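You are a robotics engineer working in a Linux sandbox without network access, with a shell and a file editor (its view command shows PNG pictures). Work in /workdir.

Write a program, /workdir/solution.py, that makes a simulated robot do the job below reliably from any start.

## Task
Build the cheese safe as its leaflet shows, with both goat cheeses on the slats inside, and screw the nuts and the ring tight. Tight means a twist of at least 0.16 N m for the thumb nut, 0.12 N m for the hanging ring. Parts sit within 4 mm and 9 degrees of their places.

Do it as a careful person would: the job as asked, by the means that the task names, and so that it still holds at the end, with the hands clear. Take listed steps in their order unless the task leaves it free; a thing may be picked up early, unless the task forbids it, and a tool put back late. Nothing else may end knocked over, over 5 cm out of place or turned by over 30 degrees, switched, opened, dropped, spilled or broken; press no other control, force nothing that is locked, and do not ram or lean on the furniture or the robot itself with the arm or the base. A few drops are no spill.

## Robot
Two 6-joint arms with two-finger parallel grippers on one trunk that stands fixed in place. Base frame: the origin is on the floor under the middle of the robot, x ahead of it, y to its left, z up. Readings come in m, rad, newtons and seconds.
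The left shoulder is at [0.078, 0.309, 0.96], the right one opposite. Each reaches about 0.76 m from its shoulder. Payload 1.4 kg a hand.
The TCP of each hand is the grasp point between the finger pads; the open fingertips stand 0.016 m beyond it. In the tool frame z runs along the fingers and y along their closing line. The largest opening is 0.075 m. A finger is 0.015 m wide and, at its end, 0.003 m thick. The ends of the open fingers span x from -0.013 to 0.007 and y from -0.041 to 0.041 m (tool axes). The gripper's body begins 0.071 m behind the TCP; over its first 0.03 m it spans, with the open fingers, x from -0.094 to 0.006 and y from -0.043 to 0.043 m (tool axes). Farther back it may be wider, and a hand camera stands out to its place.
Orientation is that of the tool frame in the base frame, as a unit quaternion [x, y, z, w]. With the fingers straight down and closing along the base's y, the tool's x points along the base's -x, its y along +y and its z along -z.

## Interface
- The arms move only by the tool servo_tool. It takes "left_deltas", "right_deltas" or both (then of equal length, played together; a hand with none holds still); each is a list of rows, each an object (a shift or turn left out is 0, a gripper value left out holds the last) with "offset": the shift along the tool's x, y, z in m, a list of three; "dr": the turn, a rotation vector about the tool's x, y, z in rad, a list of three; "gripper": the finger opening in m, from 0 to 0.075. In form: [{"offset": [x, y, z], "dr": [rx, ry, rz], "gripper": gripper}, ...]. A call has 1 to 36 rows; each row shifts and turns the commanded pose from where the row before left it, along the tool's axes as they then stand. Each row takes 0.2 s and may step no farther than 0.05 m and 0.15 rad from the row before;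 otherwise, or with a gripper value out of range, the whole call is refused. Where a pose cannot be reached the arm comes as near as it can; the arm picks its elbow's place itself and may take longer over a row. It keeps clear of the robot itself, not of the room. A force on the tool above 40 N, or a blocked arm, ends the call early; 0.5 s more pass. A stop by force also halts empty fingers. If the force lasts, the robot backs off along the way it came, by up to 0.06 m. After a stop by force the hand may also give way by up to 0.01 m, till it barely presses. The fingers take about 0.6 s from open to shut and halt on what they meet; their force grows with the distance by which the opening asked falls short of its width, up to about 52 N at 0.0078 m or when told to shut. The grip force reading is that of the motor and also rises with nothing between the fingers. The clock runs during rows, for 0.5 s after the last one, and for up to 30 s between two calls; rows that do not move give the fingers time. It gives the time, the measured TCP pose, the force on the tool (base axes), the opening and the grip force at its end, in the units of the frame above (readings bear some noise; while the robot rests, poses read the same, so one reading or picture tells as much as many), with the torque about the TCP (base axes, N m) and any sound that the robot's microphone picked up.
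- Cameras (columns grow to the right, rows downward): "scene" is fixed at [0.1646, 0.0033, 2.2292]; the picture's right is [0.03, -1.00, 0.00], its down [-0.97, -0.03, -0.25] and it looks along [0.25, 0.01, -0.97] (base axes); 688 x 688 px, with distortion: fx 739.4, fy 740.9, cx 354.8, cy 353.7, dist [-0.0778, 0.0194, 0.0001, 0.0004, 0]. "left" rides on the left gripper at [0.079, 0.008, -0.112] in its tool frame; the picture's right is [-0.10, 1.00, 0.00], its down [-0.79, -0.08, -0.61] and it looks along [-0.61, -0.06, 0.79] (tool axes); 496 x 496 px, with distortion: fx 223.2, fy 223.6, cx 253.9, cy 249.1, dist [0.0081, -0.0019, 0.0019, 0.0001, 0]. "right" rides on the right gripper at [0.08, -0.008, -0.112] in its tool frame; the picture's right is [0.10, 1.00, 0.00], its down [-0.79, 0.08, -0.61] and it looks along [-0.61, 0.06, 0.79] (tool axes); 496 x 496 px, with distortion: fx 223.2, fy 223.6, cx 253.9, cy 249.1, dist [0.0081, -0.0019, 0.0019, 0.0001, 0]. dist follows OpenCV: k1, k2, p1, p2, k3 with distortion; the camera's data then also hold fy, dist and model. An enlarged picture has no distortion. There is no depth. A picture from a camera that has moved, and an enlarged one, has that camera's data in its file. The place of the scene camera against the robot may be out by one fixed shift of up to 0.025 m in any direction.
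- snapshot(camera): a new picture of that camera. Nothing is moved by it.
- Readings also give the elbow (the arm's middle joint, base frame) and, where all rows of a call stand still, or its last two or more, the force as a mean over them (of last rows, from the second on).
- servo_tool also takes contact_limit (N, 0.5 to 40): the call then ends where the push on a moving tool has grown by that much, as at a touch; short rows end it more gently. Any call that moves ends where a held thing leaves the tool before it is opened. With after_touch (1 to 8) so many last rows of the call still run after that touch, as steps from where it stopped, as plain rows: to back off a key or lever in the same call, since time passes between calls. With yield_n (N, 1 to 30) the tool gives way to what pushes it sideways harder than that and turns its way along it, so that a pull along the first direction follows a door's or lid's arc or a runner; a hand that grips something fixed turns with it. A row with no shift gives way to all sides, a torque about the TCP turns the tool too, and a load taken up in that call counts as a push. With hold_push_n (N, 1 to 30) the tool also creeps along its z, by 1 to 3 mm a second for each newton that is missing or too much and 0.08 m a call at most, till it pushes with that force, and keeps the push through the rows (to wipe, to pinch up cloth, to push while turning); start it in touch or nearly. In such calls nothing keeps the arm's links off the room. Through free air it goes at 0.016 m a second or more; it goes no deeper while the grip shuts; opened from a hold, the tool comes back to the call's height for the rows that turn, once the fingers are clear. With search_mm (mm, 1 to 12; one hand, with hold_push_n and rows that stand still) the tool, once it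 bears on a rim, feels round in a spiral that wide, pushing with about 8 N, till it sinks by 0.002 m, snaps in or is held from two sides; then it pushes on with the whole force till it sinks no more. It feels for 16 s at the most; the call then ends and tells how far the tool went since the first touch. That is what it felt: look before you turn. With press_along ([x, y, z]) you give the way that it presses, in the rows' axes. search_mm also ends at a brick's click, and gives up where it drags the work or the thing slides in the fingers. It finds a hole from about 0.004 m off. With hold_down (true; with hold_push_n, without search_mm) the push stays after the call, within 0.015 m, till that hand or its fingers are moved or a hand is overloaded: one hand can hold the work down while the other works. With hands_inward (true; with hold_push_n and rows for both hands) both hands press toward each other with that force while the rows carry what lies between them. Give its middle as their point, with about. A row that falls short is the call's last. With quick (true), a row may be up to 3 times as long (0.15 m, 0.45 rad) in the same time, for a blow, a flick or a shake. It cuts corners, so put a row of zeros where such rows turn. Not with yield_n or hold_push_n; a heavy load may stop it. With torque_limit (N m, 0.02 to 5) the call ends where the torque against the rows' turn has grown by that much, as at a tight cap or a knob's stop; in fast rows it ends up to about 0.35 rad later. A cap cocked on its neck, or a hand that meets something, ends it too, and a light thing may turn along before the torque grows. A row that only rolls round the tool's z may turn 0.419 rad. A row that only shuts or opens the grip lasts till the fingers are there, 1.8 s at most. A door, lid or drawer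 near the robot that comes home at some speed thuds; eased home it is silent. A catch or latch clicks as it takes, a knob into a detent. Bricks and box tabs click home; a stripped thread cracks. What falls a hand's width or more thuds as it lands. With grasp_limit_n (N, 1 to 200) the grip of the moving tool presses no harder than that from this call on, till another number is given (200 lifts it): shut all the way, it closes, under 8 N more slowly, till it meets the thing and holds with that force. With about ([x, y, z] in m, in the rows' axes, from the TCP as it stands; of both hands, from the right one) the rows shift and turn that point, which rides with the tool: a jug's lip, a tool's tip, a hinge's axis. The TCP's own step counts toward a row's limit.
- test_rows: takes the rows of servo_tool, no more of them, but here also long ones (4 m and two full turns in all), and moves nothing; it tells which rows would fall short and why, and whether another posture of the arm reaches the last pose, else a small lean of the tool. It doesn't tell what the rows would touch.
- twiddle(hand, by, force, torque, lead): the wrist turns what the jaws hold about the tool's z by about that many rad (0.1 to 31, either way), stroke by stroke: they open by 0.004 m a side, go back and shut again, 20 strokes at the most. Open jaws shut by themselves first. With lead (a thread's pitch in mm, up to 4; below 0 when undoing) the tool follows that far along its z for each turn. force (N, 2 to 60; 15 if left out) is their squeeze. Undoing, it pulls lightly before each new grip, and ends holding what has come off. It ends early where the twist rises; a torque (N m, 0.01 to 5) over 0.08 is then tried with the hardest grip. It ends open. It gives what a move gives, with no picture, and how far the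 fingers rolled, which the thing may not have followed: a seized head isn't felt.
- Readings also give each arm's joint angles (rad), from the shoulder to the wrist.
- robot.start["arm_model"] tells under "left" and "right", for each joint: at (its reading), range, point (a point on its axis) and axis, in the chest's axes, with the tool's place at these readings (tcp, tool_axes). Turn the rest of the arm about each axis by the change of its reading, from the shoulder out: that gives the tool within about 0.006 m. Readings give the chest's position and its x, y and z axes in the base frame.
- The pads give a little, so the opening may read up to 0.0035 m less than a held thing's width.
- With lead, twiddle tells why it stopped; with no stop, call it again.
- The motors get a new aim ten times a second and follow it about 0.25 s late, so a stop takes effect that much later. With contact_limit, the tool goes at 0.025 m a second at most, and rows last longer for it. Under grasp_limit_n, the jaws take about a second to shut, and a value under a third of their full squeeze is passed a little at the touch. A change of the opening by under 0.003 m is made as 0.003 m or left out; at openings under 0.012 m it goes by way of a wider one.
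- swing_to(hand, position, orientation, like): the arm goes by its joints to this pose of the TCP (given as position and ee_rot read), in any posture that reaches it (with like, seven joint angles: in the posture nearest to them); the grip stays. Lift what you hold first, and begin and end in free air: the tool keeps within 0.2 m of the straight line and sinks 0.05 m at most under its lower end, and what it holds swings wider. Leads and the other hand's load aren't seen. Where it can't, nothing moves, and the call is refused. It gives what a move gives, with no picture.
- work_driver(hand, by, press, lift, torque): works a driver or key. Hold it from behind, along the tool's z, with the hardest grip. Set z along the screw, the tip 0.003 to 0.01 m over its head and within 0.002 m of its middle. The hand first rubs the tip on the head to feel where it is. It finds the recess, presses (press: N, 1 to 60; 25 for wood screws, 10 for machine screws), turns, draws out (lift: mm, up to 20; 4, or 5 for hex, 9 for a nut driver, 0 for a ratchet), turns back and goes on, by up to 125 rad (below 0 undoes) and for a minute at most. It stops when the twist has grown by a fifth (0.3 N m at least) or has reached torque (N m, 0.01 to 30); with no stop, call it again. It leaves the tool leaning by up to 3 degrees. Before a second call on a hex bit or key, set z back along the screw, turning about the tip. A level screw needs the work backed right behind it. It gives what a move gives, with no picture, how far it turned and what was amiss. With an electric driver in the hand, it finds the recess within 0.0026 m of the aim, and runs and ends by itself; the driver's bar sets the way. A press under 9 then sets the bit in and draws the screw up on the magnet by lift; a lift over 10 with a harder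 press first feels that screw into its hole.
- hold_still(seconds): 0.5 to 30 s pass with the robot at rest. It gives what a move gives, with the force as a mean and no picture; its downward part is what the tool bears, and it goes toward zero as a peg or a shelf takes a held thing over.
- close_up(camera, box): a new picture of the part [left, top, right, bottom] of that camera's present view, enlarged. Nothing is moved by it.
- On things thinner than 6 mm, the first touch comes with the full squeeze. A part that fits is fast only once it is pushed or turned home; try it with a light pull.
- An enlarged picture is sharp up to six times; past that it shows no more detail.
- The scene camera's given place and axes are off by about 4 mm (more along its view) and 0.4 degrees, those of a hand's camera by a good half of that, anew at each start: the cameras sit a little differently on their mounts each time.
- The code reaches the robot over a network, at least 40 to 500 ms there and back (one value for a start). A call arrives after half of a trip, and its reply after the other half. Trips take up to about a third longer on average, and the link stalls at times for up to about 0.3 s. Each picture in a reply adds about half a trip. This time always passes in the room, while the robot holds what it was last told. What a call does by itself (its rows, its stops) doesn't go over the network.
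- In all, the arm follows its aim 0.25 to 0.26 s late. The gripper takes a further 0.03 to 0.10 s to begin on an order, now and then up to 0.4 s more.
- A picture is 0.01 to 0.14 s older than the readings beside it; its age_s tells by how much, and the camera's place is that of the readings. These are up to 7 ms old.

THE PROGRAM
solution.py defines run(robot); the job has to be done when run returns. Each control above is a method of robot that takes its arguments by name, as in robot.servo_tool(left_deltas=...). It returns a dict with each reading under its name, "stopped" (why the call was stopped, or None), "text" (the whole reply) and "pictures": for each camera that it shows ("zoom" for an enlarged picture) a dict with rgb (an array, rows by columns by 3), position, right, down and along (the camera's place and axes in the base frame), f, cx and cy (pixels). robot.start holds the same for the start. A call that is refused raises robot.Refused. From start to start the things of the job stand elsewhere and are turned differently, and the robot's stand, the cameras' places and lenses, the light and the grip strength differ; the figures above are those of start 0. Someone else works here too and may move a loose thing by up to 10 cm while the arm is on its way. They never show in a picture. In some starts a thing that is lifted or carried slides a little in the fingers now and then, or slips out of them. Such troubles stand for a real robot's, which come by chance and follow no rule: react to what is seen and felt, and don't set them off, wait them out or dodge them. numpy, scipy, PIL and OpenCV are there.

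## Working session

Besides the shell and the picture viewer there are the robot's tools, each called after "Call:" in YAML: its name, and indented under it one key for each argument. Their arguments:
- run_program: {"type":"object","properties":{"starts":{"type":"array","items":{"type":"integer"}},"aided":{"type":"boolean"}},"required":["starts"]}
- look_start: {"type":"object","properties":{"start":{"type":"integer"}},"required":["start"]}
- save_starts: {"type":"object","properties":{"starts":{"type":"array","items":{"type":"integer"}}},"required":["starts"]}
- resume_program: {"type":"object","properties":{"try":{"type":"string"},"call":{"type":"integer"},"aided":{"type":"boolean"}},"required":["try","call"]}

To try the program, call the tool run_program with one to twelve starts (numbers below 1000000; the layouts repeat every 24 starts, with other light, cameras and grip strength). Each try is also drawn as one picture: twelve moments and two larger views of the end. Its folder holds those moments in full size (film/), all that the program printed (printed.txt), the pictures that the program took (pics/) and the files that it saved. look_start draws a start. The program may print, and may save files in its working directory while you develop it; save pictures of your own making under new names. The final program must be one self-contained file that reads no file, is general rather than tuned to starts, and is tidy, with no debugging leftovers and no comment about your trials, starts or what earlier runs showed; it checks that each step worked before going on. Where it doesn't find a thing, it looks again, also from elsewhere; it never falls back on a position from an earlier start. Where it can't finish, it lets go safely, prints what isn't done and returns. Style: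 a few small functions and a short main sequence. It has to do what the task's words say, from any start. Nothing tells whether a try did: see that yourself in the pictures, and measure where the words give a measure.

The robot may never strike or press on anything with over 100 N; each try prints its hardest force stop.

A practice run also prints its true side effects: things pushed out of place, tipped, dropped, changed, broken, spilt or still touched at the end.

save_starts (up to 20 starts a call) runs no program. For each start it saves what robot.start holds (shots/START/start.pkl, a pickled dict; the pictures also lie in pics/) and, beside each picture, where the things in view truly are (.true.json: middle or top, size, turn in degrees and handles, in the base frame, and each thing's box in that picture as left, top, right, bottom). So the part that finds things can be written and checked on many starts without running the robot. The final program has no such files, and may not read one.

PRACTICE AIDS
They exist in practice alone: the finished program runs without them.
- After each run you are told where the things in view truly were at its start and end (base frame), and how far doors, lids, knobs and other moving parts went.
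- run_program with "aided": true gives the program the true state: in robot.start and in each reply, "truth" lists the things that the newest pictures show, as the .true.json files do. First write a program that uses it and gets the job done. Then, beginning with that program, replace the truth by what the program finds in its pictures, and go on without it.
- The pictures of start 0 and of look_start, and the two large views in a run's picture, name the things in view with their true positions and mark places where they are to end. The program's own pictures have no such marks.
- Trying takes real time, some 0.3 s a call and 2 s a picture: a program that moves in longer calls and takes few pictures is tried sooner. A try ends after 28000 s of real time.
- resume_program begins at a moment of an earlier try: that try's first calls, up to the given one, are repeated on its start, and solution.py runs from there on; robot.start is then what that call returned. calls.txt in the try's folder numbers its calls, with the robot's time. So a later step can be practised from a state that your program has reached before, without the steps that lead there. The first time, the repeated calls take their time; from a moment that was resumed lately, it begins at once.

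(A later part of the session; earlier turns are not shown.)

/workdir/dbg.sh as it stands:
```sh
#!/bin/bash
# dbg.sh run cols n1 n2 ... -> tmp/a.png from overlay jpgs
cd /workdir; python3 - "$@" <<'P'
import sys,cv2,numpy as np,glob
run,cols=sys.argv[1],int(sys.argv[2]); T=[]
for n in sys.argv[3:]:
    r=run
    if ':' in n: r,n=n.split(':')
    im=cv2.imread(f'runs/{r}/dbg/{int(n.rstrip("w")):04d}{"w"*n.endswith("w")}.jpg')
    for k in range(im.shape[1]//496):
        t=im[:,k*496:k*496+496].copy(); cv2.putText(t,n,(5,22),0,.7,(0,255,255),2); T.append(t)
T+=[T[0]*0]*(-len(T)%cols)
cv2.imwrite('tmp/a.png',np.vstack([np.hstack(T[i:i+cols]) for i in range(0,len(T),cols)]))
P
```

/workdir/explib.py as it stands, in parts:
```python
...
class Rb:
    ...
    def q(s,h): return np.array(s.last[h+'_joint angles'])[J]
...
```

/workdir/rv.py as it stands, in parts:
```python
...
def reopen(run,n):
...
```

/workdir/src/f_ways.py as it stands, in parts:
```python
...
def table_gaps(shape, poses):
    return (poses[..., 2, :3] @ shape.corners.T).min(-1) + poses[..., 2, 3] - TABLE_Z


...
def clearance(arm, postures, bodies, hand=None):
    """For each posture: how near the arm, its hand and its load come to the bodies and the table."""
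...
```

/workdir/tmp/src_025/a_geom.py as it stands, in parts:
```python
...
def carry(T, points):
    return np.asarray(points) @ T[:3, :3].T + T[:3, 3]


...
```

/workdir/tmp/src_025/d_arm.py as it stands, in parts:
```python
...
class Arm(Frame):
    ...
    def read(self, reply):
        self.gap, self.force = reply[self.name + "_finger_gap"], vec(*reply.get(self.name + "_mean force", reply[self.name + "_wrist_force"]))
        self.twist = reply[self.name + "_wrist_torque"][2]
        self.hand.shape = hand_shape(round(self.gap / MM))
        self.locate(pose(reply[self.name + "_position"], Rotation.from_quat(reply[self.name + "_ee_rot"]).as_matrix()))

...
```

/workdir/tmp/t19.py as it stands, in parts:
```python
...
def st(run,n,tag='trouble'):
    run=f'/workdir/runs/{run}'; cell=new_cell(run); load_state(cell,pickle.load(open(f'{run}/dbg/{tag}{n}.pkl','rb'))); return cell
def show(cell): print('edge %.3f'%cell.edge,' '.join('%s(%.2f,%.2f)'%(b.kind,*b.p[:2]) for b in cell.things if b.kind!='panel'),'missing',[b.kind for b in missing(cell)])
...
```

Call:
run_program:
  starts: [72,73,81,95,87,88,74,77]

```text
start 72: the program ran to its end; ended at 3579 s after 1370 calls; force stops 0; side effects: none; picture: runs/026_start72/film.png
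truly, at the start (base frame, m): grooved post middle [0.51, -0.37, 0.79], turned -33.0 degrees; gauze panel middle [0.67, -0.245, 0.793], turned 0.0 degrees; oak slat middle [0.539, 0.501, 0.746], turned 73.0 degrees; grooved post middle [0.504, -0.221, 0.79], turned 21.0 degrees; gauze panel middle [0.67, -0.295, 0.793], turned 0.0 degrees; oak slat middle [0.429, 0.35, 0.746], turned -65.0 degrees; grooved post middle [0.792, -0.421, 0.79], turned -42.0 degrees; gauze panel middle [0.67, -0.345, 0.793], turned 0.0 degrees; oak slat middle [0.46, 0.291, 0.746], turned -92.0 degrees; grooved post middle [0.525, -0.469, 0.79], turned -130.0 degrees; gauze panel middle [0.67, -0.395, 0.793], turned 0.0 degrees; oak slat middle [0.452, 0.261, 0.746], turned -89.0 degrees; small goat cheese middle [0.45, 0.192, 0.757], turned -99.0 degrees; small goat cheese middle [0.459, -0.006, 0.757], turned 61.0 degrees; cheese safe roof middle [0.695, 0.301, 0.758], turned 111.0 degrees; thumb nut middle [0.518, 0.098, 0.747], turned -15.0 degrees
truly, at the end (base frame, m): grooved post middle [0.378, -0.125, 0.81], turned 8.0 degrees; gauze panel middle [0.458, -0.118, 0.809], turned 4.0 degrees; oak slat middle [0.455, -0.091, 0.772], turned 96.0 degrees; oak slat middle [0.449, -0.024, 0.772], turned -85.0 degrees; grooved post middle [0.519, 0.044, 0.81], turned -166.0 degrees; gauze panel middle [0.442, 0.035, 0.809], turned 5.0 degrees; oak slat middle [0.446, 0.008, 0.772], turned -84.0 degrees; grooved post middle [0.365, 0.028, 0.81], turned -90.0 degrees; oak slat middle [0.451, -0.058, 0.772], turned -85.0 degrees; small goat cheese middle [0.446, -0.007, 0.795], turned -161.0 degrees; small goat cheese middle [0.451, -0.071, 0.795], turned -130.0 degrees; cheese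 safe roof middle [0.449, -0.04, 0.878], turned 95.0 degrees; thumb nut middle [0.519, 0.045, 0.879], turned 58.0 degrees; thumb nut middle [0.364, 0.029, 0.879], turned 158.0 degrees; thumb nut middle [0.534, -0.111, 0.879], turned 34.0 degrees; thumb nut middle [0.379, -0.126, 0.879], turned -138.0 degrees
86 t210 r205 trouble Failed('no free way for the right arm')
520 t1186 r1458 trouble Failed('the panel is not where it should be')
620 t1493 r1900 trouble Failed('the panel does not go in')
1369 t3571 r3541 end DONE

start 73: the program ran to its end; ended at 2521 s after 1043 calls; force stops 0; side effects: none; picture: runs/026_start73/film.png
truly, at the start (base frame, m): grooved post middle [0.619, -0.576, 0.79], turned -76.0 degrees; gauze panel middle [0.47, -0.395, 0.793], turned 0.0 degrees; oak slat middle [0.254, 0.173, 0.746], turned -97.0 degrees; grooved post middle [0.308, -0.425, 0.79], turned 13.0 degrees; gauze panel middle [0.47, -0.445, 0.793], turned 0.0 degrees; oak slat middle [0.352, 0.253, 0.746], turned 19.0 degrees; grooved post middle [0.199, -0.325, 0.79], turned -126.0 degrees; gauze panel middle [0.47, -0.495, 0.793], turned 0.0 degrees; oak slat middle [0.224, -0.034, 0.746], turned 174.0 degrees; grooved post middle [0.298, -0.529, 0.79], turned 117.0 degrees; gauze panel middle [0.47, -0.545, 0.793], turned 0.0 degrees; oak slat middle [0.243, -0.193, 0.746], turned 32.0 degrees; small goat cheese middle [0.329, 0.043, 0.757], turned 123.0 degrees; small goat cheese middle [0.312, -0.058, 0.757], turned -89.0 degrees; cheese safe roof middle [0.519, 0.107, 0.758], turned -91.0 degrees; thumb nut middle [0.241, -0.51, 0.747], turned 179.0 degrees
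truly, at the end (base frame, m): grooved post middle [0.342, -0.124, 0.81], turned -90.0 degrees; gauze panel middle [0.419, -0.125, 0.809], turned 0.0 degrees; oak slat middle [0.421, -0.185, 0.772], turned 90.0 degrees; grooved post middle [0.497, -0.124, 0.81], turned 180.0 degrees; gauze panel middle [0.341, -0.203, 0.809], turned 90.0 degrees; oak slat middle [0.42, -0.152, 0.772], turned 90.0 degrees; grooved post middle [0.342, -0.28, 0.81], turned 0.0 degrees; gauze panel middle [0.421, -0.279, 0.809], turned 0.0 degrees; oak slat middle [0.42, -0.251, 0.772], turned -90.0 degrees; grooved post middle [0.498, -0.279, 0.81], turned 91.0 degrees; gauze panel middle [0.496, -0.203, 0.809], turned 90.0 degrees; oak slat middle [0.421, -0.219, 0.772], turned 90.0 degrees; small goat cheese middle [0.419, -0.167, 0.795], turned -112.0 degrees; small goat cheese middle [0.419, -0.232, 0.795], turned -65.0 degrees; cheese safe roof middle [0.419, -0.202, 0.878], turned -90.0 degrees; thumb nut middle [0.497, -0.279, 0.879], turned -93.0 degrees
629 t1442 r1907 trouble Failed('the nut is not where it should be')
1042 t2514 r2802 end DONE

start 81: the program ran to its end; ended at 3195 s after 1499 calls; force stops 0; side effects: none; picture: runs/026_start81/film.png
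truly, at the start (base frame, m): grooved post middle [0.5, -0.369, 0.79], turned 24.0 degrees; gauze panel middle [0.62, -0.295, 0.793], turned 0.0 degrees; oak slat middle [0.515, 0.329, 0.746], turned -82.0 degrees; grooved post middle [0.454, -0.436, 0.79], turned 146.0 degrees; gauze panel middle [0.62, -0.345, 0.793], turned 0.0 degrees; oak slat middle [0.451, 0.24, 0.746], turned -101.0 degrees; grooved post middle [0.494, 0.035, 0.79], turned 174.0 degrees; gauze panel middle [0.62, -0.395, 0.793], turned 0.0 degrees; oak slat middle [0.419, 0.395, 0.746], turned -114.0 degrees; grooved post middle [0.501, -0.523, 0.79], turned -98.0 degrees; gauze panel middle [0.62, -0.445, 0.793], turned 0.0 degrees; oak slat middle [0.445, 0.195, 0.746], turned -91.0 degrees; small goat cheese middle [0.486, 0.12, 0.757], turned 158.0 degrees; small goat cheese middle [0.527, -0.246, 0.757], turned 179.0 degrees; cheese safe roof middle [0.651, 0.176, 0.758], turned 176.0 degrees; thumb nut middle [0.368, -0.229, 0.747], turned -116.0 degrees
truly, at the end (base frame, m): grooved post middle [0.491, -0.095, 0.81], turned 86.0 degrees; gauze panel middle [0.414, -0.09, 0.809], turned -3.0 degrees; oak slat middle [0.422, 0.037, 0.772], turned -94.0 degrees; gauze panel middle [0.496, -0.018, 0.809], turned 87.0 degrees; oak slat middle [0.419, 0.004, 0.772], turned -94.0 degrees; grooved post middle [0.5, 0.06, 0.81], turned 176.0 degrees; gauze panel middle [0.423, 0.065, 0.809], turned -4.0 degrees; oak slat middle [0.415, -0.063, 0.772], turned -94.0 degrees; gauze panel middle [0.342, -0.009, 0.809], turned 86.0 degrees; oak slat middle [0.416, -0.029, 0.772], turned -94.0 degrees; small goat cheese middle [0.42, 0.018, 0.795], turned 147.0 degrees; small goat cheese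 middle [0.416, -0.046, 0.795], turned 168.0 degrees; cheese safe roof middle [0.418, -0.012, 0.878], turned 177.0 degrees; thumb nut middle [0.491, -0.095, 0.879], turned -10.0 degrees; thumb nut middle [0.335, -0.085, 0.879], turned 75.0 degrees; thumb nut middle [0.345, 0.07, 0.879], turned 167.0 degrees
78 t156 r187 trouble Failed('no way to get at a nut')
105 t178 r227 trouble Failed('no way to get at a nut')
126 t178 r287 trouble Failed('no way to get at a nut')
150 t237 r347 trouble Failed('the cheese is not where it should be')
307 t503 r653 trouble Failed('the right arm does not reach that far')
1498 t3188 r3267 end DONE

start 95: the program ran to its end; ended at 1350 s after 803 calls; force stops 0; side effects: wj thumb nut0 is still touched; picture: runs/026_start95/film.png
truly, at the start (base frame, m): grooved post middle [0.538, -0.658, 0.79], turned -108.0 degrees; gauze panel middle [0.47, -0.395, 0.793], turned 0.0 degrees; oak slat middle [0.233, 0.267, 0.746], turned 31.0 degrees; grooved post middle [0.283, -0.341, 0.79], turned 95.0 degrees; gauze panel middle [0.47, -0.445, 0.793], turned 0.0 degrees; oak slat middle [0.252, 0.13, 0.746], turned -97.0 degrees; grooved post middle [0.255, -0.249, 0.79], turned -176.0 degrees; gauze panel middle [0.47, -0.495, 0.793], turned 0.0 degrees; oak slat middle [0.28, -0.073, 0.746], turned -101.0 degrees; grooved post middle [0.253, -0.398, 0.79], turned 52.0 degrees; gauze panel middle [0.47, -0.545, 0.793], turned 0.0 degrees; oak slat middle [0.309, 0.038, 0.746], turned 12.0 degrees; small goat cheese middle [0.351, 0.253, 0.757], turned -84.0 degrees; small goat cheese middle [0.573, -0.143, 0.757], turned -96.0 degrees; cheese safe roof middle [0.485, 0.064, 0.758], turned -107.0 degrees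; thumb nut middle [0.172, -0.053, 0.747], turned 49.0 degrees
truly, at the end (base frame, m): grooved post middle [0.538, -0.658, 0.79], turned -108.0 degrees; gauze panel middle [0.47, -0.395, 0.793], turned 0.0 degrees; oak slat middle [0.423, -0.25, 0.772], turned -90.0 degrees; grooved post middle [0.283, -0.341, 0.79], turned 95.0 degrees; gauze panel middle [0.47, -0.445, 0.793], turned 0.0 degrees; oak slat middle [0.418, -0.217, 0.772], turned -89.0 degrees; grooved post middle [0.255, -0.249, 0.79], turned -176.0 degrees; gauze panel middle [0.47, -0.495, 0.793], turned 0.0 degrees; oak slat middle [0.42, -0.182, 0.772], turned -89.0 degrees; grooved post middle [0.253, -0.398, 0.79], turned 52.0 degrees; gauze panel middle [0.47, -0.545, 0.793], turned 0.0 degrees; oak slat middle [0.42, -0.151, 0.772], turned 90.0 degrees; small goat cheese middle [0.423, -0.234, 0.795], turned -97.0 degrees; small goat cheese middle [0.42, -0.167, 0.795], turned -81.0 degrees; cheese safe roof middle [0.485, 0.064, 0.758], turned -107.0 degrees; thumb nut middle [0.089, -0.047, 0.147], turned -5.0 degrees
119 t269 r362 trouble Failed('the fingers missed the nut')
418 t896 r1187 trouble Failed('the fingers missed the post')
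502 t1013 r1334 trouble Failed('the right arm does not reach that far')
604 t1149 r1525 trouble Failed('the right arm does not reach that far')
723 t1284 r1682 trouble Failed('the fingers missed the post')
745 t1307 r1731 trouble Failed('no free way for the right arm')
767 t1324 r1767 trouble Failed('no free way for the right arm')
803 t1324 r1824 end FAILED no free way for the right arm ['post', 'panel', 'roof', 'nut', 'ring']

start 87: the program ran to its end; ended at 2730 s after 1213 calls; force stops 0; side effects: none; picture: runs/026_start87/film.png
truly, at the start (base frame, m): grooved post middle [0.527, -0.306, 0.79], turned -165.0 degrees; gauze panel middle [0.62, -0.345, 0.793], turned 0.0 degrees; oak slat middle [0.57, 0.299, 0.746], turned 116.0 degrees; grooved post middle [0.61, -0.298, 0.791], turned 7.0 degrees; gauze panel middle [0.62, -0.395, 0.793], turned 0.0 degrees; oak slat middle [0.425, 0.274, 0.746], turned 141.0 degrees; grooved post middle [0.453, -0.329, 0.79], turned -105.0 degrees; gauze panel middle [0.62, -0.445, 0.793], turned 0.0 degrees; oak slat middle [0.339, 0.28, 0.746], turned -4.0 degrees; grooved post middle [0.52, -0.404, 0.79], turned -8.0 degrees; gauze panel middle [0.62, -0.495, 0.793], turned 0.0 degrees; oak slat middle [0.495, 0.089, 0.746], turned -15.0 degrees; small goat cheese middle [0.391, 0.066, 0.757], turned -31.0 degrees; small goat cheese middle [0.359, -0.022, 0.757], turned -83.0 degrees; cheese safe roof middle [0.669, 0.098, 0.758], turned 94.0 degrees; thumb nut middle [0.352, -0.225, 0.747], turned 1.0 degrees
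truly, at the end (base frame, m): grooved post middle [0.491, -0.23, 0.81], turned 88.0 degrees; gauze panel middle [0.413, -0.226, 0.809], turned -4.0 degrees; oak slat middle [0.42, -0.099, 0.772], turned 87.0 degrees; grooved post middle [0.336, -0.221, 0.81], turned -1.0 degrees; gauze panel middle [0.494, -0.152, 0.809], turned 87.0 degrees; oak slat middle [0.419, -0.132, 0.772], turned 87.0 degrees; grooved post middle [0.499, -0.074, 0.81], turned 176.0 degrees; gauze panel middle [0.421, -0.071, 0.809], turned -3.0 degrees; oak slat middle [0.417, -0.165, 0.772], turned -92.0 degrees; grooved post middle [0.343, -0.067, 0.81], turned -93.0 degrees; gauze panel middle [0.34, -0.144, 0.809], turned 87.0 degrees; oak slat middle [0.413, -0.197, 0.772], turned 87.0 degrees; small goat cheese middle [0.416, -0.18, 0.795], turned 101.0 degrees; small goat cheese middle [0.418, -0.116, 0.795], turned -94.0 degrees; cheese safe roof middle [0.418, -0.148, 0.878], turned 87.0 degrees; thumb nut middle [0.336, -0.222, 0.879], turned -25.0 degrees
155 t321 r316 trouble Failed('the slat is not where it should be')
1212 t2724 r2661 end DONE

start 88: the program ran to its end; ended at 2603 s after 1166 calls; force stops 0; side effects: none; picture: runs/026_start88/film.png
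truly, at the start (base frame, m): grooved post middle [0.506, -0.224, 0.79], turned -120.0 degrees; gauze panel middle [0.62, -0.245, 0.793], turned 0.0 degrees; oak slat middle [0.551, 0.399, 0.746], turned 19.0 degrees; grooved post middle [0.448, -0.197, 0.79], turned -155.0 degrees; gauze panel middle [0.62, -0.295, 0.793], turned 0.0 degrees; oak slat middle [0.421, 0.47, 0.746], turned -167.0 degrees; grooved post middle [0.664, -0.186, 0.79], turned -143.0 degrees; gauze panel middle [0.62, -0.345, 0.793], turned 0.0 degrees; oak slat middle [0.431, 0.342, 0.746], turned -59.0 degrees; grooved post middle [0.425, -0.142, 0.79], turned 74.0 degrees; gauze panel middle [0.62, -0.395, 0.793], turned 0.0 degrees; oak slat middle [0.407, 0.255, 0.746], turned 66.0 degrees; small goat cheese middle [0.459, 0.164, 0.757], turned -136.0 degrees; small goat cheese middle [0.36, 0.158, 0.757], turned -166.0 degrees; cheese safe roof middle [0.616, 0.213, 0.758], turned -91.0 degrees; thumb nut middle [0.429, 0.076, 0.747], turned -14.0 degrees
truly, at the end (base frame, m): grooved post middle [0.328, 0.024, 0.81], turned -90.0 degrees; gauze panel middle [0.41, -0.129, 0.809], turned 1.0 degrees; oak slat middle [0.407, -0.101, 0.772], turned 92.0 degrees; grooved post middle [0.484, 0.029, 0.81], turned -179.0 degrees; gauze panel middle [0.485, -0.05, 0.809], turned 91.0 degrees; oak slat middle [0.409, -0.068, 0.772], turned 92.0 degrees; gauze panel middle [0.405, 0.026, 0.809], turned 2.0 degrees; oak slat middle [0.408, -0.034, 0.772], turned -88.0 degrees; grooved post middle [0.488, -0.127, 0.81], turned 92.0 degrees; gauze panel middle [0.329, -0.054, 0.809], turned 92.0 degrees; oak slat middle [0.406, -0.001, 0.772], turned 92.0 degrees; small goat cheese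 middle [0.409, -0.082, 0.795], turned -139.0 degrees; small goat cheese middle [0.407, -0.017, 0.795], turned 164.0 degrees; cheese safe roof middle [0.408, -0.05, 0.878], turned -88.0 degrees; thumb nut middle [0.328, 0.025, 0.879], turned 4.0 degrees; thumb nut middle [0.333, -0.131, 0.879], turned -150.0 degrees
547 t966 r1236 trouble Failed('the roof is not where it should be')
1165 t2597 r2729 end DONE

start 74: the program ran to its end; ended at 3142 s after 1303 calls; force stops 0; side effects: none; picture: runs/026_start74/film.png
truly, at the start (base frame, m): grooved post middle [0.45, -0.285, 0.79], turned 41.0 degrees; gauze panel middle [0.67, -0.195, 0.793], turned 0.0 degrees; oak slat middle [0.447, 0.432, 0.746], turned -121.0 degrees; grooved post middle [0.474, -0.059, 0.79], turned 144.0 degrees; gauze panel middle [0.67, -0.245, 0.793], turned 0.0 degrees; oak slat middle [0.456, 0.32, 0.746], turned 3.0 degrees; grooved post middle [0.4, -0.257, 0.79], turned -8.0 degrees; gauze panel middle [0.67, -0.295, 0.793], turned 0.0 degrees; oak slat middle [0.603, 0.169, 0.746], turned 86.0 degrees; grooved post middle [0.434, -0.352, 0.79], turned -10.0 degrees; gauze panel middle [0.67, -0.345, 0.793], turned 0.0 degrees; oak slat middle [0.424, 0.288, 0.746], turned -1.0 degrees; small goat cheese middle [0.47, 0.175, 0.757], turned -6.0 degrees; small goat cheese middle [0.459, 0.097, 0.757], turned 80.0 degrees; cheese safe roof middle [0.662, 0.32, 0.758], turned -179.0 degrees; thumb nut middle [0.515, -0.161, 0.747], turned 16.0 degrees
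truly, at the end (base frame, m): grooved post middle [0.385, 0.08, 0.81], turned -93.0 degrees; gauze panel middle [0.455, -0.08, 0.809], turned -3.0 degrees; oak slat middle [0.457, 0.016, 0.772], turned -93.0 degrees; grooved post middle [0.531, -0.084, 0.81], turned 87.0 degrees; gauze panel middle [0.536, -0.008, 0.809], turned 86.0 degrees; oak slat middle [0.462, 0.048, 0.772], turned -93.0 degrees; gauze panel middle [0.38, 0.002, 0.809], turned 87.0 degrees; grooved post middle [0.376, -0.076, 0.81], turned -3.0 degrees; gauze panel middle [0.462, 0.076, 0.809], turned -3.0 degrees; oak slat middle [0.456, -0.018, 0.772], turned 87.0 degrees; small goat cheese middle [0.459, 0.032, 0.795], turned -28.0 degrees; small goat cheese middle [0.457, -0.036, 0.795], turned 35.0 degrees; cheese safe roof middle [0.458, -0.001, 0.878], turned 176.0 degrees; thumb nut middle [0.384, 0.081, 0.879], turned -13.0 degrees; thumb nut middle [0.531, -0.084, 0.879], turned 94.0 degrees; thumb nut middle [0.54, 0.072, 0.879], turned -110.0 degrees
268 t600 r773 trouble Failed('the cheese is not where it should be')
833 t1867 r2080 trouble Failed('the nut is not where it should be')
991 t2316 r2452 trouble Failed('the nut is not where it should be')
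1302 t3135 r3122 end DONE

start 77: the program ran to its end; ended at 3068 s after 1216 calls; force stops 0; side effects: none; picture: runs/026_start77/film.png
truly, at the start (base frame, m): grooved post middle [0.44, -0.133, 0.79], turned -106.0 degrees; gauze panel middle [0.67, -0.295, 0.793], turned 0.0 degrees; oak slat middle [0.565, 0.348, 0.746], turned -111.0 degrees; grooved post middle [0.53, -0.439, 0.79], turned 58.0 degrees; gauze panel middle [0.67, -0.345, 0.793], turned 0.0 degrees; oak slat middle [0.391, 0.225, 0.746], turned 8.0 degrees; grooved post middle [0.427, -0.29, 0.79], turned 17.0 degrees; gauze panel middle [0.67, -0.395, 0.793], turned 0.0 degrees; oak slat middle [0.49, 0.182, 0.746], turned 123.0 degrees; grooved post middle [0.452, -0.375, 0.79], turned 32.0 degrees; gauze panel middle [0.67, -0.445, 0.793], turned 0.0 degrees; oak slat middle [0.486, 0.068, 0.746], turned -132.0 degrees; small goat cheese middle [0.454, 0.344, 0.757], turned 75.0 degrees; small goat cheese middle [0.468, -0.025, 0.757], turned 174.0 degrees; cheese safe roof middle [0.694, 0.149, 0.758], turned -163.0 degrees; thumb nut middle [0.387, 0.094, 0.747], turned 69.0 degrees
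truly, at the end (base frame, m): grooved post middle [0.549, -0.02, 0.81], turned -179.0 degrees; gauze panel middle [0.55, -0.097, 0.809], turned 90.0 degrees; oak slat middle [0.474, -0.115, 0.772], turned -89.0 degrees; grooved post middle [0.393, -0.022, 0.81], turned -89.0 degrees; gauze panel middle [0.473, -0.175, 0.809], turned 1.0 degrees; oak slat middle [0.472, -0.048, 0.772], turned 91.0 degrees; grooved post middle [0.395, -0.177, 0.81], turned 0.0 degrees; gauze panel middle [0.471, -0.02, 0.809], turned 1.0 degrees; oak slat middle [0.473, -0.082, 0.772], turned 91.0 degrees; grooved post middle [0.55, -0.175, 0.81], turned 88.0 degrees; gauze panel middle [0.395, -0.098, 0.809], turned 91.0 degrees; oak slat middle [0.472, -0.149, 0.772], turned -89.0 degrees; small goat cheese middle [0.472, -0.065, 0.795], turned -66.0 degrees; small goat cheese middle [0.472, -0.13, 0.795], turned 146.0 degrees; cheese safe roof middle [0.472, -0.097, 0.878], turned -179.0 degrees; thumb nut middle [0.551, -0.175, 0.879], turned 26.0 degrees
626 t1399 r1503 trouble Failed('the nut is not where it should be')
1215 t3062 r2892 end DONE
```

```bash
cd /workdir; L=runs/026_start95/log.txt; awk '($1>=38 && $1<=122)' $L | grep -v -E "look s " | cut -c1-140 | tail -42; echo ...; awk '($1>=395 && $1<=803)' $L | grep -E "leg|trouble|step|gone|reloc" | cut -c1-140
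```

```text
96 t224 r323 look r slat 1.56
96 t224 r325 look r slat 1.64
96 t224 r325 shifted slat
96 t224 r325 line up [-1.  -0.1  0.4  0.  -0.2  0.3]
97 t226 r326 sent r2 F[0 0 3] g10.9 
98 t228 r327 sent r5 F[ 0  0 -1] g10.9 
99 t236 r334 sent r29 F[-1  1  1] g10.9 
101 t236 r337 look r+s slat 1.67
101 t236 r337 look r+s slat 1.68
102 t239 r339 sent r6 F[-1  1  2] g10.9 
103 t240 r339 sent r1 F[0 0 1] g22.9 
104 t242 r339 sent r4 F[ 0  0 -2] g22.9 
105 t242 r340 look r slat 1.72
105 t242 r341 look r slat 1.70
105 t242 r341 step fetch_awkward ['slat']
105 t242 r349 leg nut left False 4.8 pitch 43 41
106 t250 r351 sent r13 F[ 0  1 -2] g22.9 
107 t257 r353 sent l30 F[-4  4  1] g38.9 
108 t257 r354 look l nut 1.13
108 t257 r354 look l nut 1.25
108 t257 r354 shifted nut
108 t257 r354 line up [ 5.8  3.   5.6 -0.4  0.3 -0.4]
109 t259 r354 sent l3 F[ 3 -3 -2] g38.9 
110 t259 r355 look l nut 1.15
110 t259 r355 line up [ 5.4  1.4  3.4 -0.4  0.4 -0.1]
111 t261 r356 sent l3 F[ 3 -2 -1] g38.9 
112 t261 r357 look l nut 1.35
112 t261 r357 line up [ 5.4  1.2  3.4 -0.7  0.5  0.1]
113 t262 r357 sent l3 F[ 2 -2 -1] g38.9 
114 t264 r358 sent l4 F[ 2  0 12] g38.5 
115 t264 r359 look l nut 0.98
115 t264 r360 look l nut 1.00
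115 t264 r360 line up [-0.6  2.6  9.3  2.   0.2 -1.8]
116 t266 r360 sent l3 F[ 4 -5 14] g38.2 
117 t266 r361 look l nut 1.10
117 t266 r361 line up [ 0.3  5.7 10.3 -1.4  0.2 -0.4]
118 t268 r361 sent l3 F[ 4 -2 16] g38.2 
119 t269 r362 sent l2 F[ 5  1 13] g0.0  heard: thud
119 t269 r362 trouble Failed('the fingers missed the nut')
120 t271 r363 sent l1 F[2 0 2] g11.8 
121 t272 r363 sent l5 F[ 1 -1  0] g12.0 
122 t279 r366 sent l30 F[-1  0  0] g12.0 
...
397 t850 r1155 step build ['post']
397 t850 r1156 leg post right True 0.3 pitch 23 22
418 t896 r1187 trouble Failed('the fingers missed the post')
499 t1010 r1326 leg post right True 0.3 pitch 30 30
502 t1013 r1334 trouble Failed('the right arm does not reach that far')
601 t1146 r1522 leg post right True 1.5 pitch 23 22
604 t1149 r1525 trouble Failed('the right arm does not reach that far')
705 t1266 r1669 leg post right True 1.9 pitch 15 15
723 t1284 r1682 trouble Failed('the fingers missed the post')
745 t1307 r1731 trouble Failed('no free way for the right arm')
767 t1324 r1767 trouble Failed('no free way for the right arm')
785 t1324 r1793 trouble Failed('no free way for the right arm')
803 t1324 r1824 trouble Failed('no free way for the right arm')
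```

View /workdir/runs/026_start95/film.png

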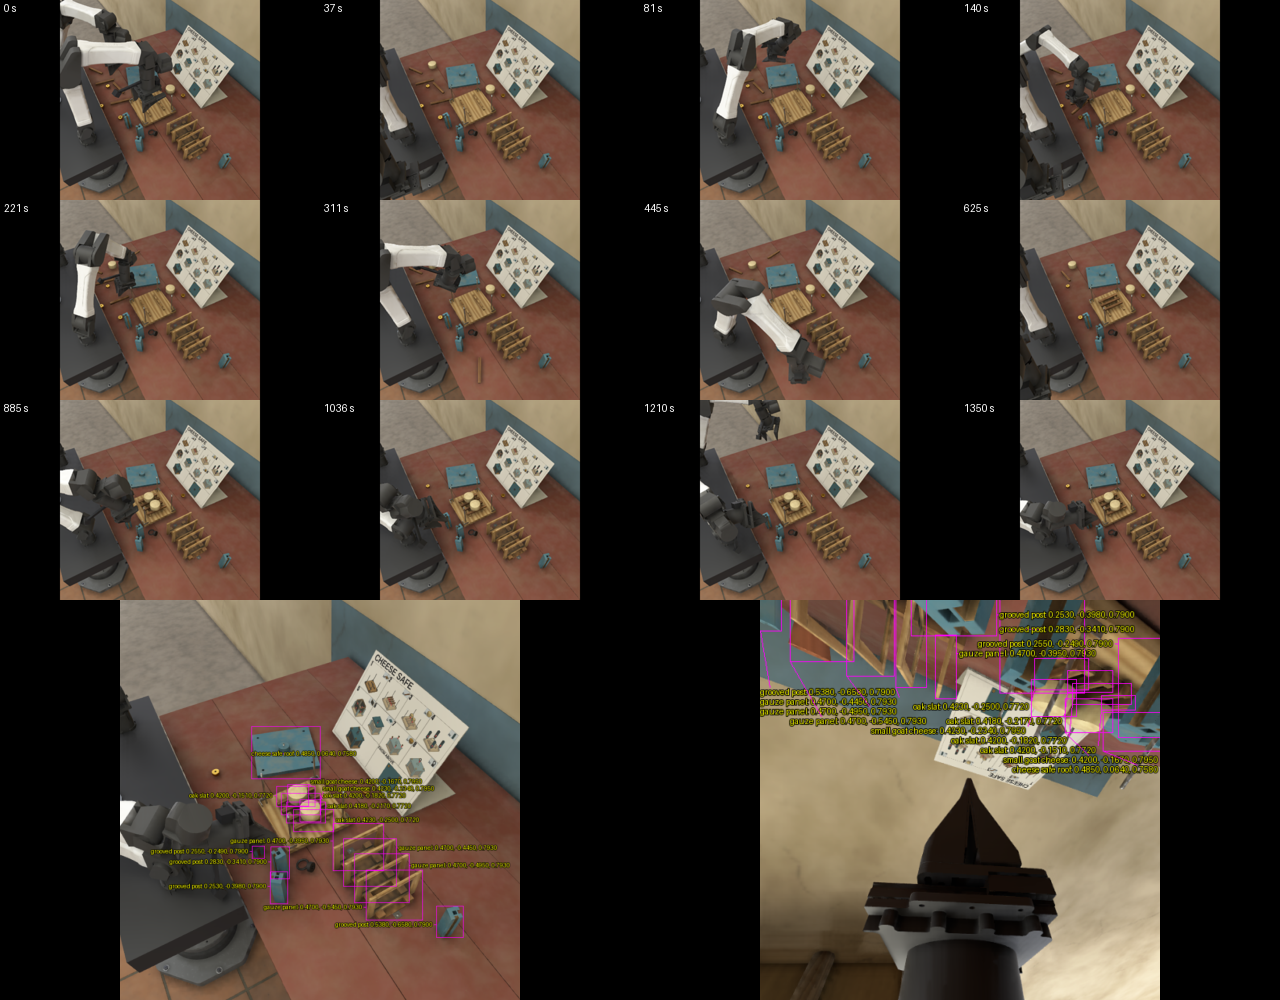

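```bash
cd /workdir; L=runs/026_start95/log.txt; awk '($1>=397 && $1<=424)' $L | cut -c1-230; ./dbg.sh 026_start95 4 108w 112 115 117; grep -n "joint\|fell short\|short" runs/026_start95/printed.txt | head; sed -n '/^ *39[7-9] /p' runs/026_start95/calls.txt
```

```text
397 t850 r1153 look l cheese 1.27 base 1.41
397 t850 r1155 look l cheese 0.71 base 1.25
397 t850 r1155 seated cheese [ 1.6  0.6  0.6 -1.3  0.2  0.1]
397 t850 r1155 step build ['post']
397 t850 r1156 leg post right True 0.3 pitch 23 22
398 t860 r1160 sent l46 F[-1 -3 -3] g66.1 
399 t863 r1161 sent l46 F[0 2 2] g66.1 
400 t864 r1162 sent r21 F[ 0 -1  1] g50.7 
401 t864 r1163 look r post -1.00
401 t864 r1163 line up [  63.5   77.8   91.8  -47.3   15.5 -102.3]
402 t867 r1164 sent r48 F[ 0 -2  0] g41.7 
403 t870 r1165 sent r48 F[0 1 1] g41.7 
404 t870 r1167 look r post 1.82
404 t870 r1168 look r post 1.83
404 t870 r1168 line up [  91.    77.2  104.9  -58.6   19.1 -126.1]
405 t874 r1170 sent r60 F[-2  2 -3] g41.7 
406 t879 r1172 sent r60 F[1 0 1] g41.7 
407 t879 r1174 look r post 1.81
407 t879 r1174 line up [ 51.1  86.1  87.  -42.7  13.8 -92.6]
408 t881 r1174 sent r43 F[ 0 -1  1] g41.7 
409 t883 r1175 sent r43 F[-1  0 -2] g41.7 
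410 t885 r1176 sent r40 F[ 0  1 -1] g41.7 
411 t886 r1177 sent r40 F[0 0 0] g41.7 
412 t886 r1179 look r post 1.83
412 t886 r1179 line up [ 68.7  83.6 116.5 -41.7  13.5 -90.5]
413 t888 r1180 sent r43 F[-1 -1  0] g41.7 
414 t890 r1181 sent r43 F[-1 -1  0] g41.7 
415 t890 r1183 look r post 1.69
415 t890 r1185 look r post 1.73
415 t890 r1185 shifted post
415 t890 r1185 line up [ 58.8  86.6 109.9 -38.   12.2 -82.7]
416 t894 r1186 sent r40 F[ 1 -2  2] g41.7 
417 t895 r1186 sent r40 F[-1  0 -2] g41.7 
418 t896 r1187 sent r2 F[ 0 -1  0] g0.0 
418 t896 r1187 trouble Failed('the fingers missed the post')
419 t898 r1187 sent r27 F[0 0 0] g0.0 
420 t898 r1189 look s base 1.51 cheese 1.55 cheese 1.37 slat 1.59 slat 1.55 slat 1.46 slat 1.62
421 t898 r1190 look s roof 1.75
421 t898 r1191 look s roof 1.75
422 t898 r1193 look s post 1.82
422 t898 r1194 look s post 1.80
423 t898 r1195 look s post 1.75
424 t898 r1196 look s post 1.80
424 t898 r1196 look s post 1.80
397 850.1 s close_up
398 859.9 s servo_tool
399 862.6 s servo_tool
```

View /workdir/tmp/a.png

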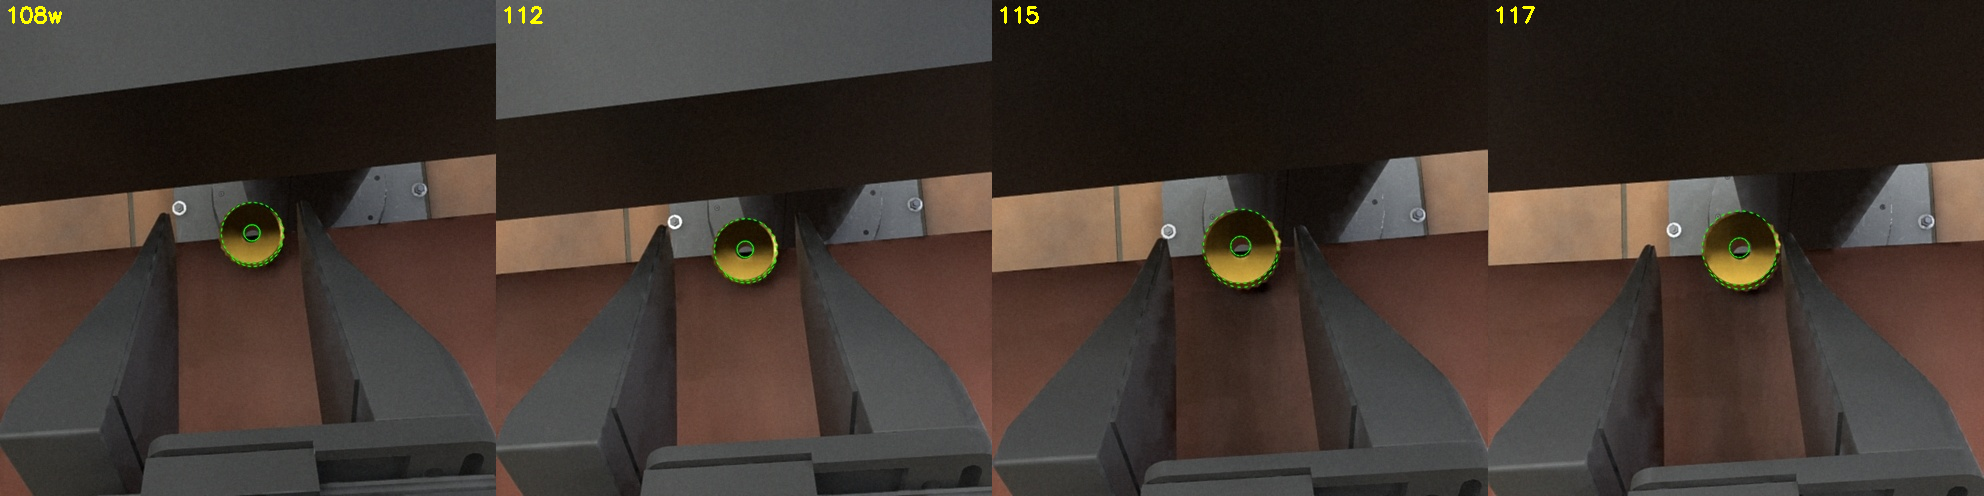

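```bash
cd /workdir; export OMP_NUM_THREADS=1 OPENBLAS_NUM_THREADS=1; cat > tmp/t28.py <<'E'
__name__='x'; exec(open('/workdir/tmp/t19.py').read())
np.set_printoptions(precision=2)
run='026_start95'
cell=st(run,397,'step'); show(cell); print(cell.scene.p,[a.park for a in cell.arms]); a=cell.arms[1]; print(a.q,a.p, a.reading[:3,3], a.aim[:3,3])
for n in (401,404,407,412):
    c,v,s=reopen(run,n); a=c.arms[1]; print(n,a.read_q,a.p,a.aim[:3,3],s[0].p, clearance(a,a.q[None],[c.chest]))
for n in (108,110,112,115,117):
    c,v,s=reopen(run,n); a=c.arms[0]; H=carry(a.reading,a.hand.shape.skin); near=H[(H[:,2]>.83)&(H[:,2]<.915)]
    print(n,a.read_q,a.p*1e3,(a.aim[:3,3]-a.reading[:3,3])*1e3,(a.p-a.reading[:3,3])*1e3,clearance(a,a.q[None],[c.chest])*1e3,table_gaps(a.hand.shape,a.T)*1e3,near[near[:,0].argmin()]*1e3)
E
python3 tmp/t28.py; grep -n -i "test_rows" -r e*.py explib.py | head; grep -h -i "short" runs/00[3-8]*/printed.txt | head -8 | cut -c1-400
```

```text
edge 0.165 roof(0.48,0.06) base(0.41,-0.20) rack(0.46,-0.47) leaflet(0.74,-0.14) post(0.53,-0.66) post(0.25,-0.25) post(0.24,-0.40) cheese(0.41,-0.17) cheese(0.41,-0.24) slat(0.41,-0.15) slat(0.41,-0.19) slat(0.42,-0.25) nut(0.61,-0.22) nut(0.23,-0.18) ring(0.35,-0.37) post(0.28,-0.34) slat(0.41,-0.22) nut(0.25,0.08) missing ['nut']
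[ 0.13 -0.82  1.59] [array([ 1.7 , -0.1 ,  1.55,  1.2 ,  0.  ,  0.  ]), array([-1.7 , -0.1 ,  1.55,  1.2 ,  0.  ,  0.  ])]
[-0.49 -0.94  2.43  0.99 -0.18  0.2 ] [ 0.22 -0.34  0.98] [ 0.22 -0.34  0.98] [ 0.22 -0.33  0.98]
401 [-0.46 -0.8   2.39  0.96 -0.2   0.01] [ 0.22 -0.34  0.98] [ 0.25 -0.25  0.88] [ 0.25 -0.25  0.74] [0.03]
404 [-0.43 -0.94  2.34  1.13  0.02  0.45] [ 0.19 -0.34  0.99] [ 0.25 -0.25  0.88] [ 0.25 -0.25  0.74] [0.03]
407 [-0.5  -0.71  2.39  0.92 -0.29 -0.21] [ 0.23 -0.35  0.97] [ 0.25 -0.25  0.88] [ 0.25 -0.25  0.74] [0.03]
412 [-0.51 -0.69  2.4   0.9  -0.31 -0.26] [ 0.23 -0.35  0.96] [ 0.25 -0.25  0.84] [ 0.25 -0.25  0.74] [0.03]
108 [-0.94  1.11  1.19  1.32  0.57 -0.8 ] [177.53 -56.69 801.47] [-1.76  1.15 -0.07] [-2.16  3.15  2.67] [19.77] 43.82704571630347 [202.58 -21.27 834.95]
110 [-0.94  1.1   1.21  1.31  0.58 -0.8 ] [175.22 -55.36 800.4 ] [-4.69  1.13  0.86] [-2.02  3.09  2.7 ] [18.7] 42.754610598778164 [200.14 -19.99 833.95]
112 [-0.94  1.1   1.21  1.31  0.58 -0.8 ] [175.44 -55.13 800.23] [-5.26  0.89  1.04] [-1.71  3.21  2.43] [18.56] 42.64330303019903 [200.04 -19.88 834.05]
115 [-0.94  1.18  1.19  1.26  0.58 -0.81] [174.89 -55.91 768.38] [-5.43  1.27 -6.42] [-2.01  3.48  2.09] [4.27] 10.830207967035598 [171.52 -38.55 903.82]
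117 [-0.93  1.15  1.25  1.18  0.6  -0.84] [176.15 -58.08 768.21] [-6.67  3.97 -6.65] [-2.19  3.55  2.16] [3.97] 9.900639917867494 [171.3  -37.37 902.94]
e1.py:15:    r=b.call('test_rows',right_deltas=[{'offset':[0,0,0.3]}]); print(r['text'])
right hand would fall short: row 1 (row 1: the arm is stretched; short by 0.013 m and 0.0 rad; no clear posture reaches the last pose from here; it does with the tool turned by [0.227, -0.471, 0.0] rad about the base axes)
```

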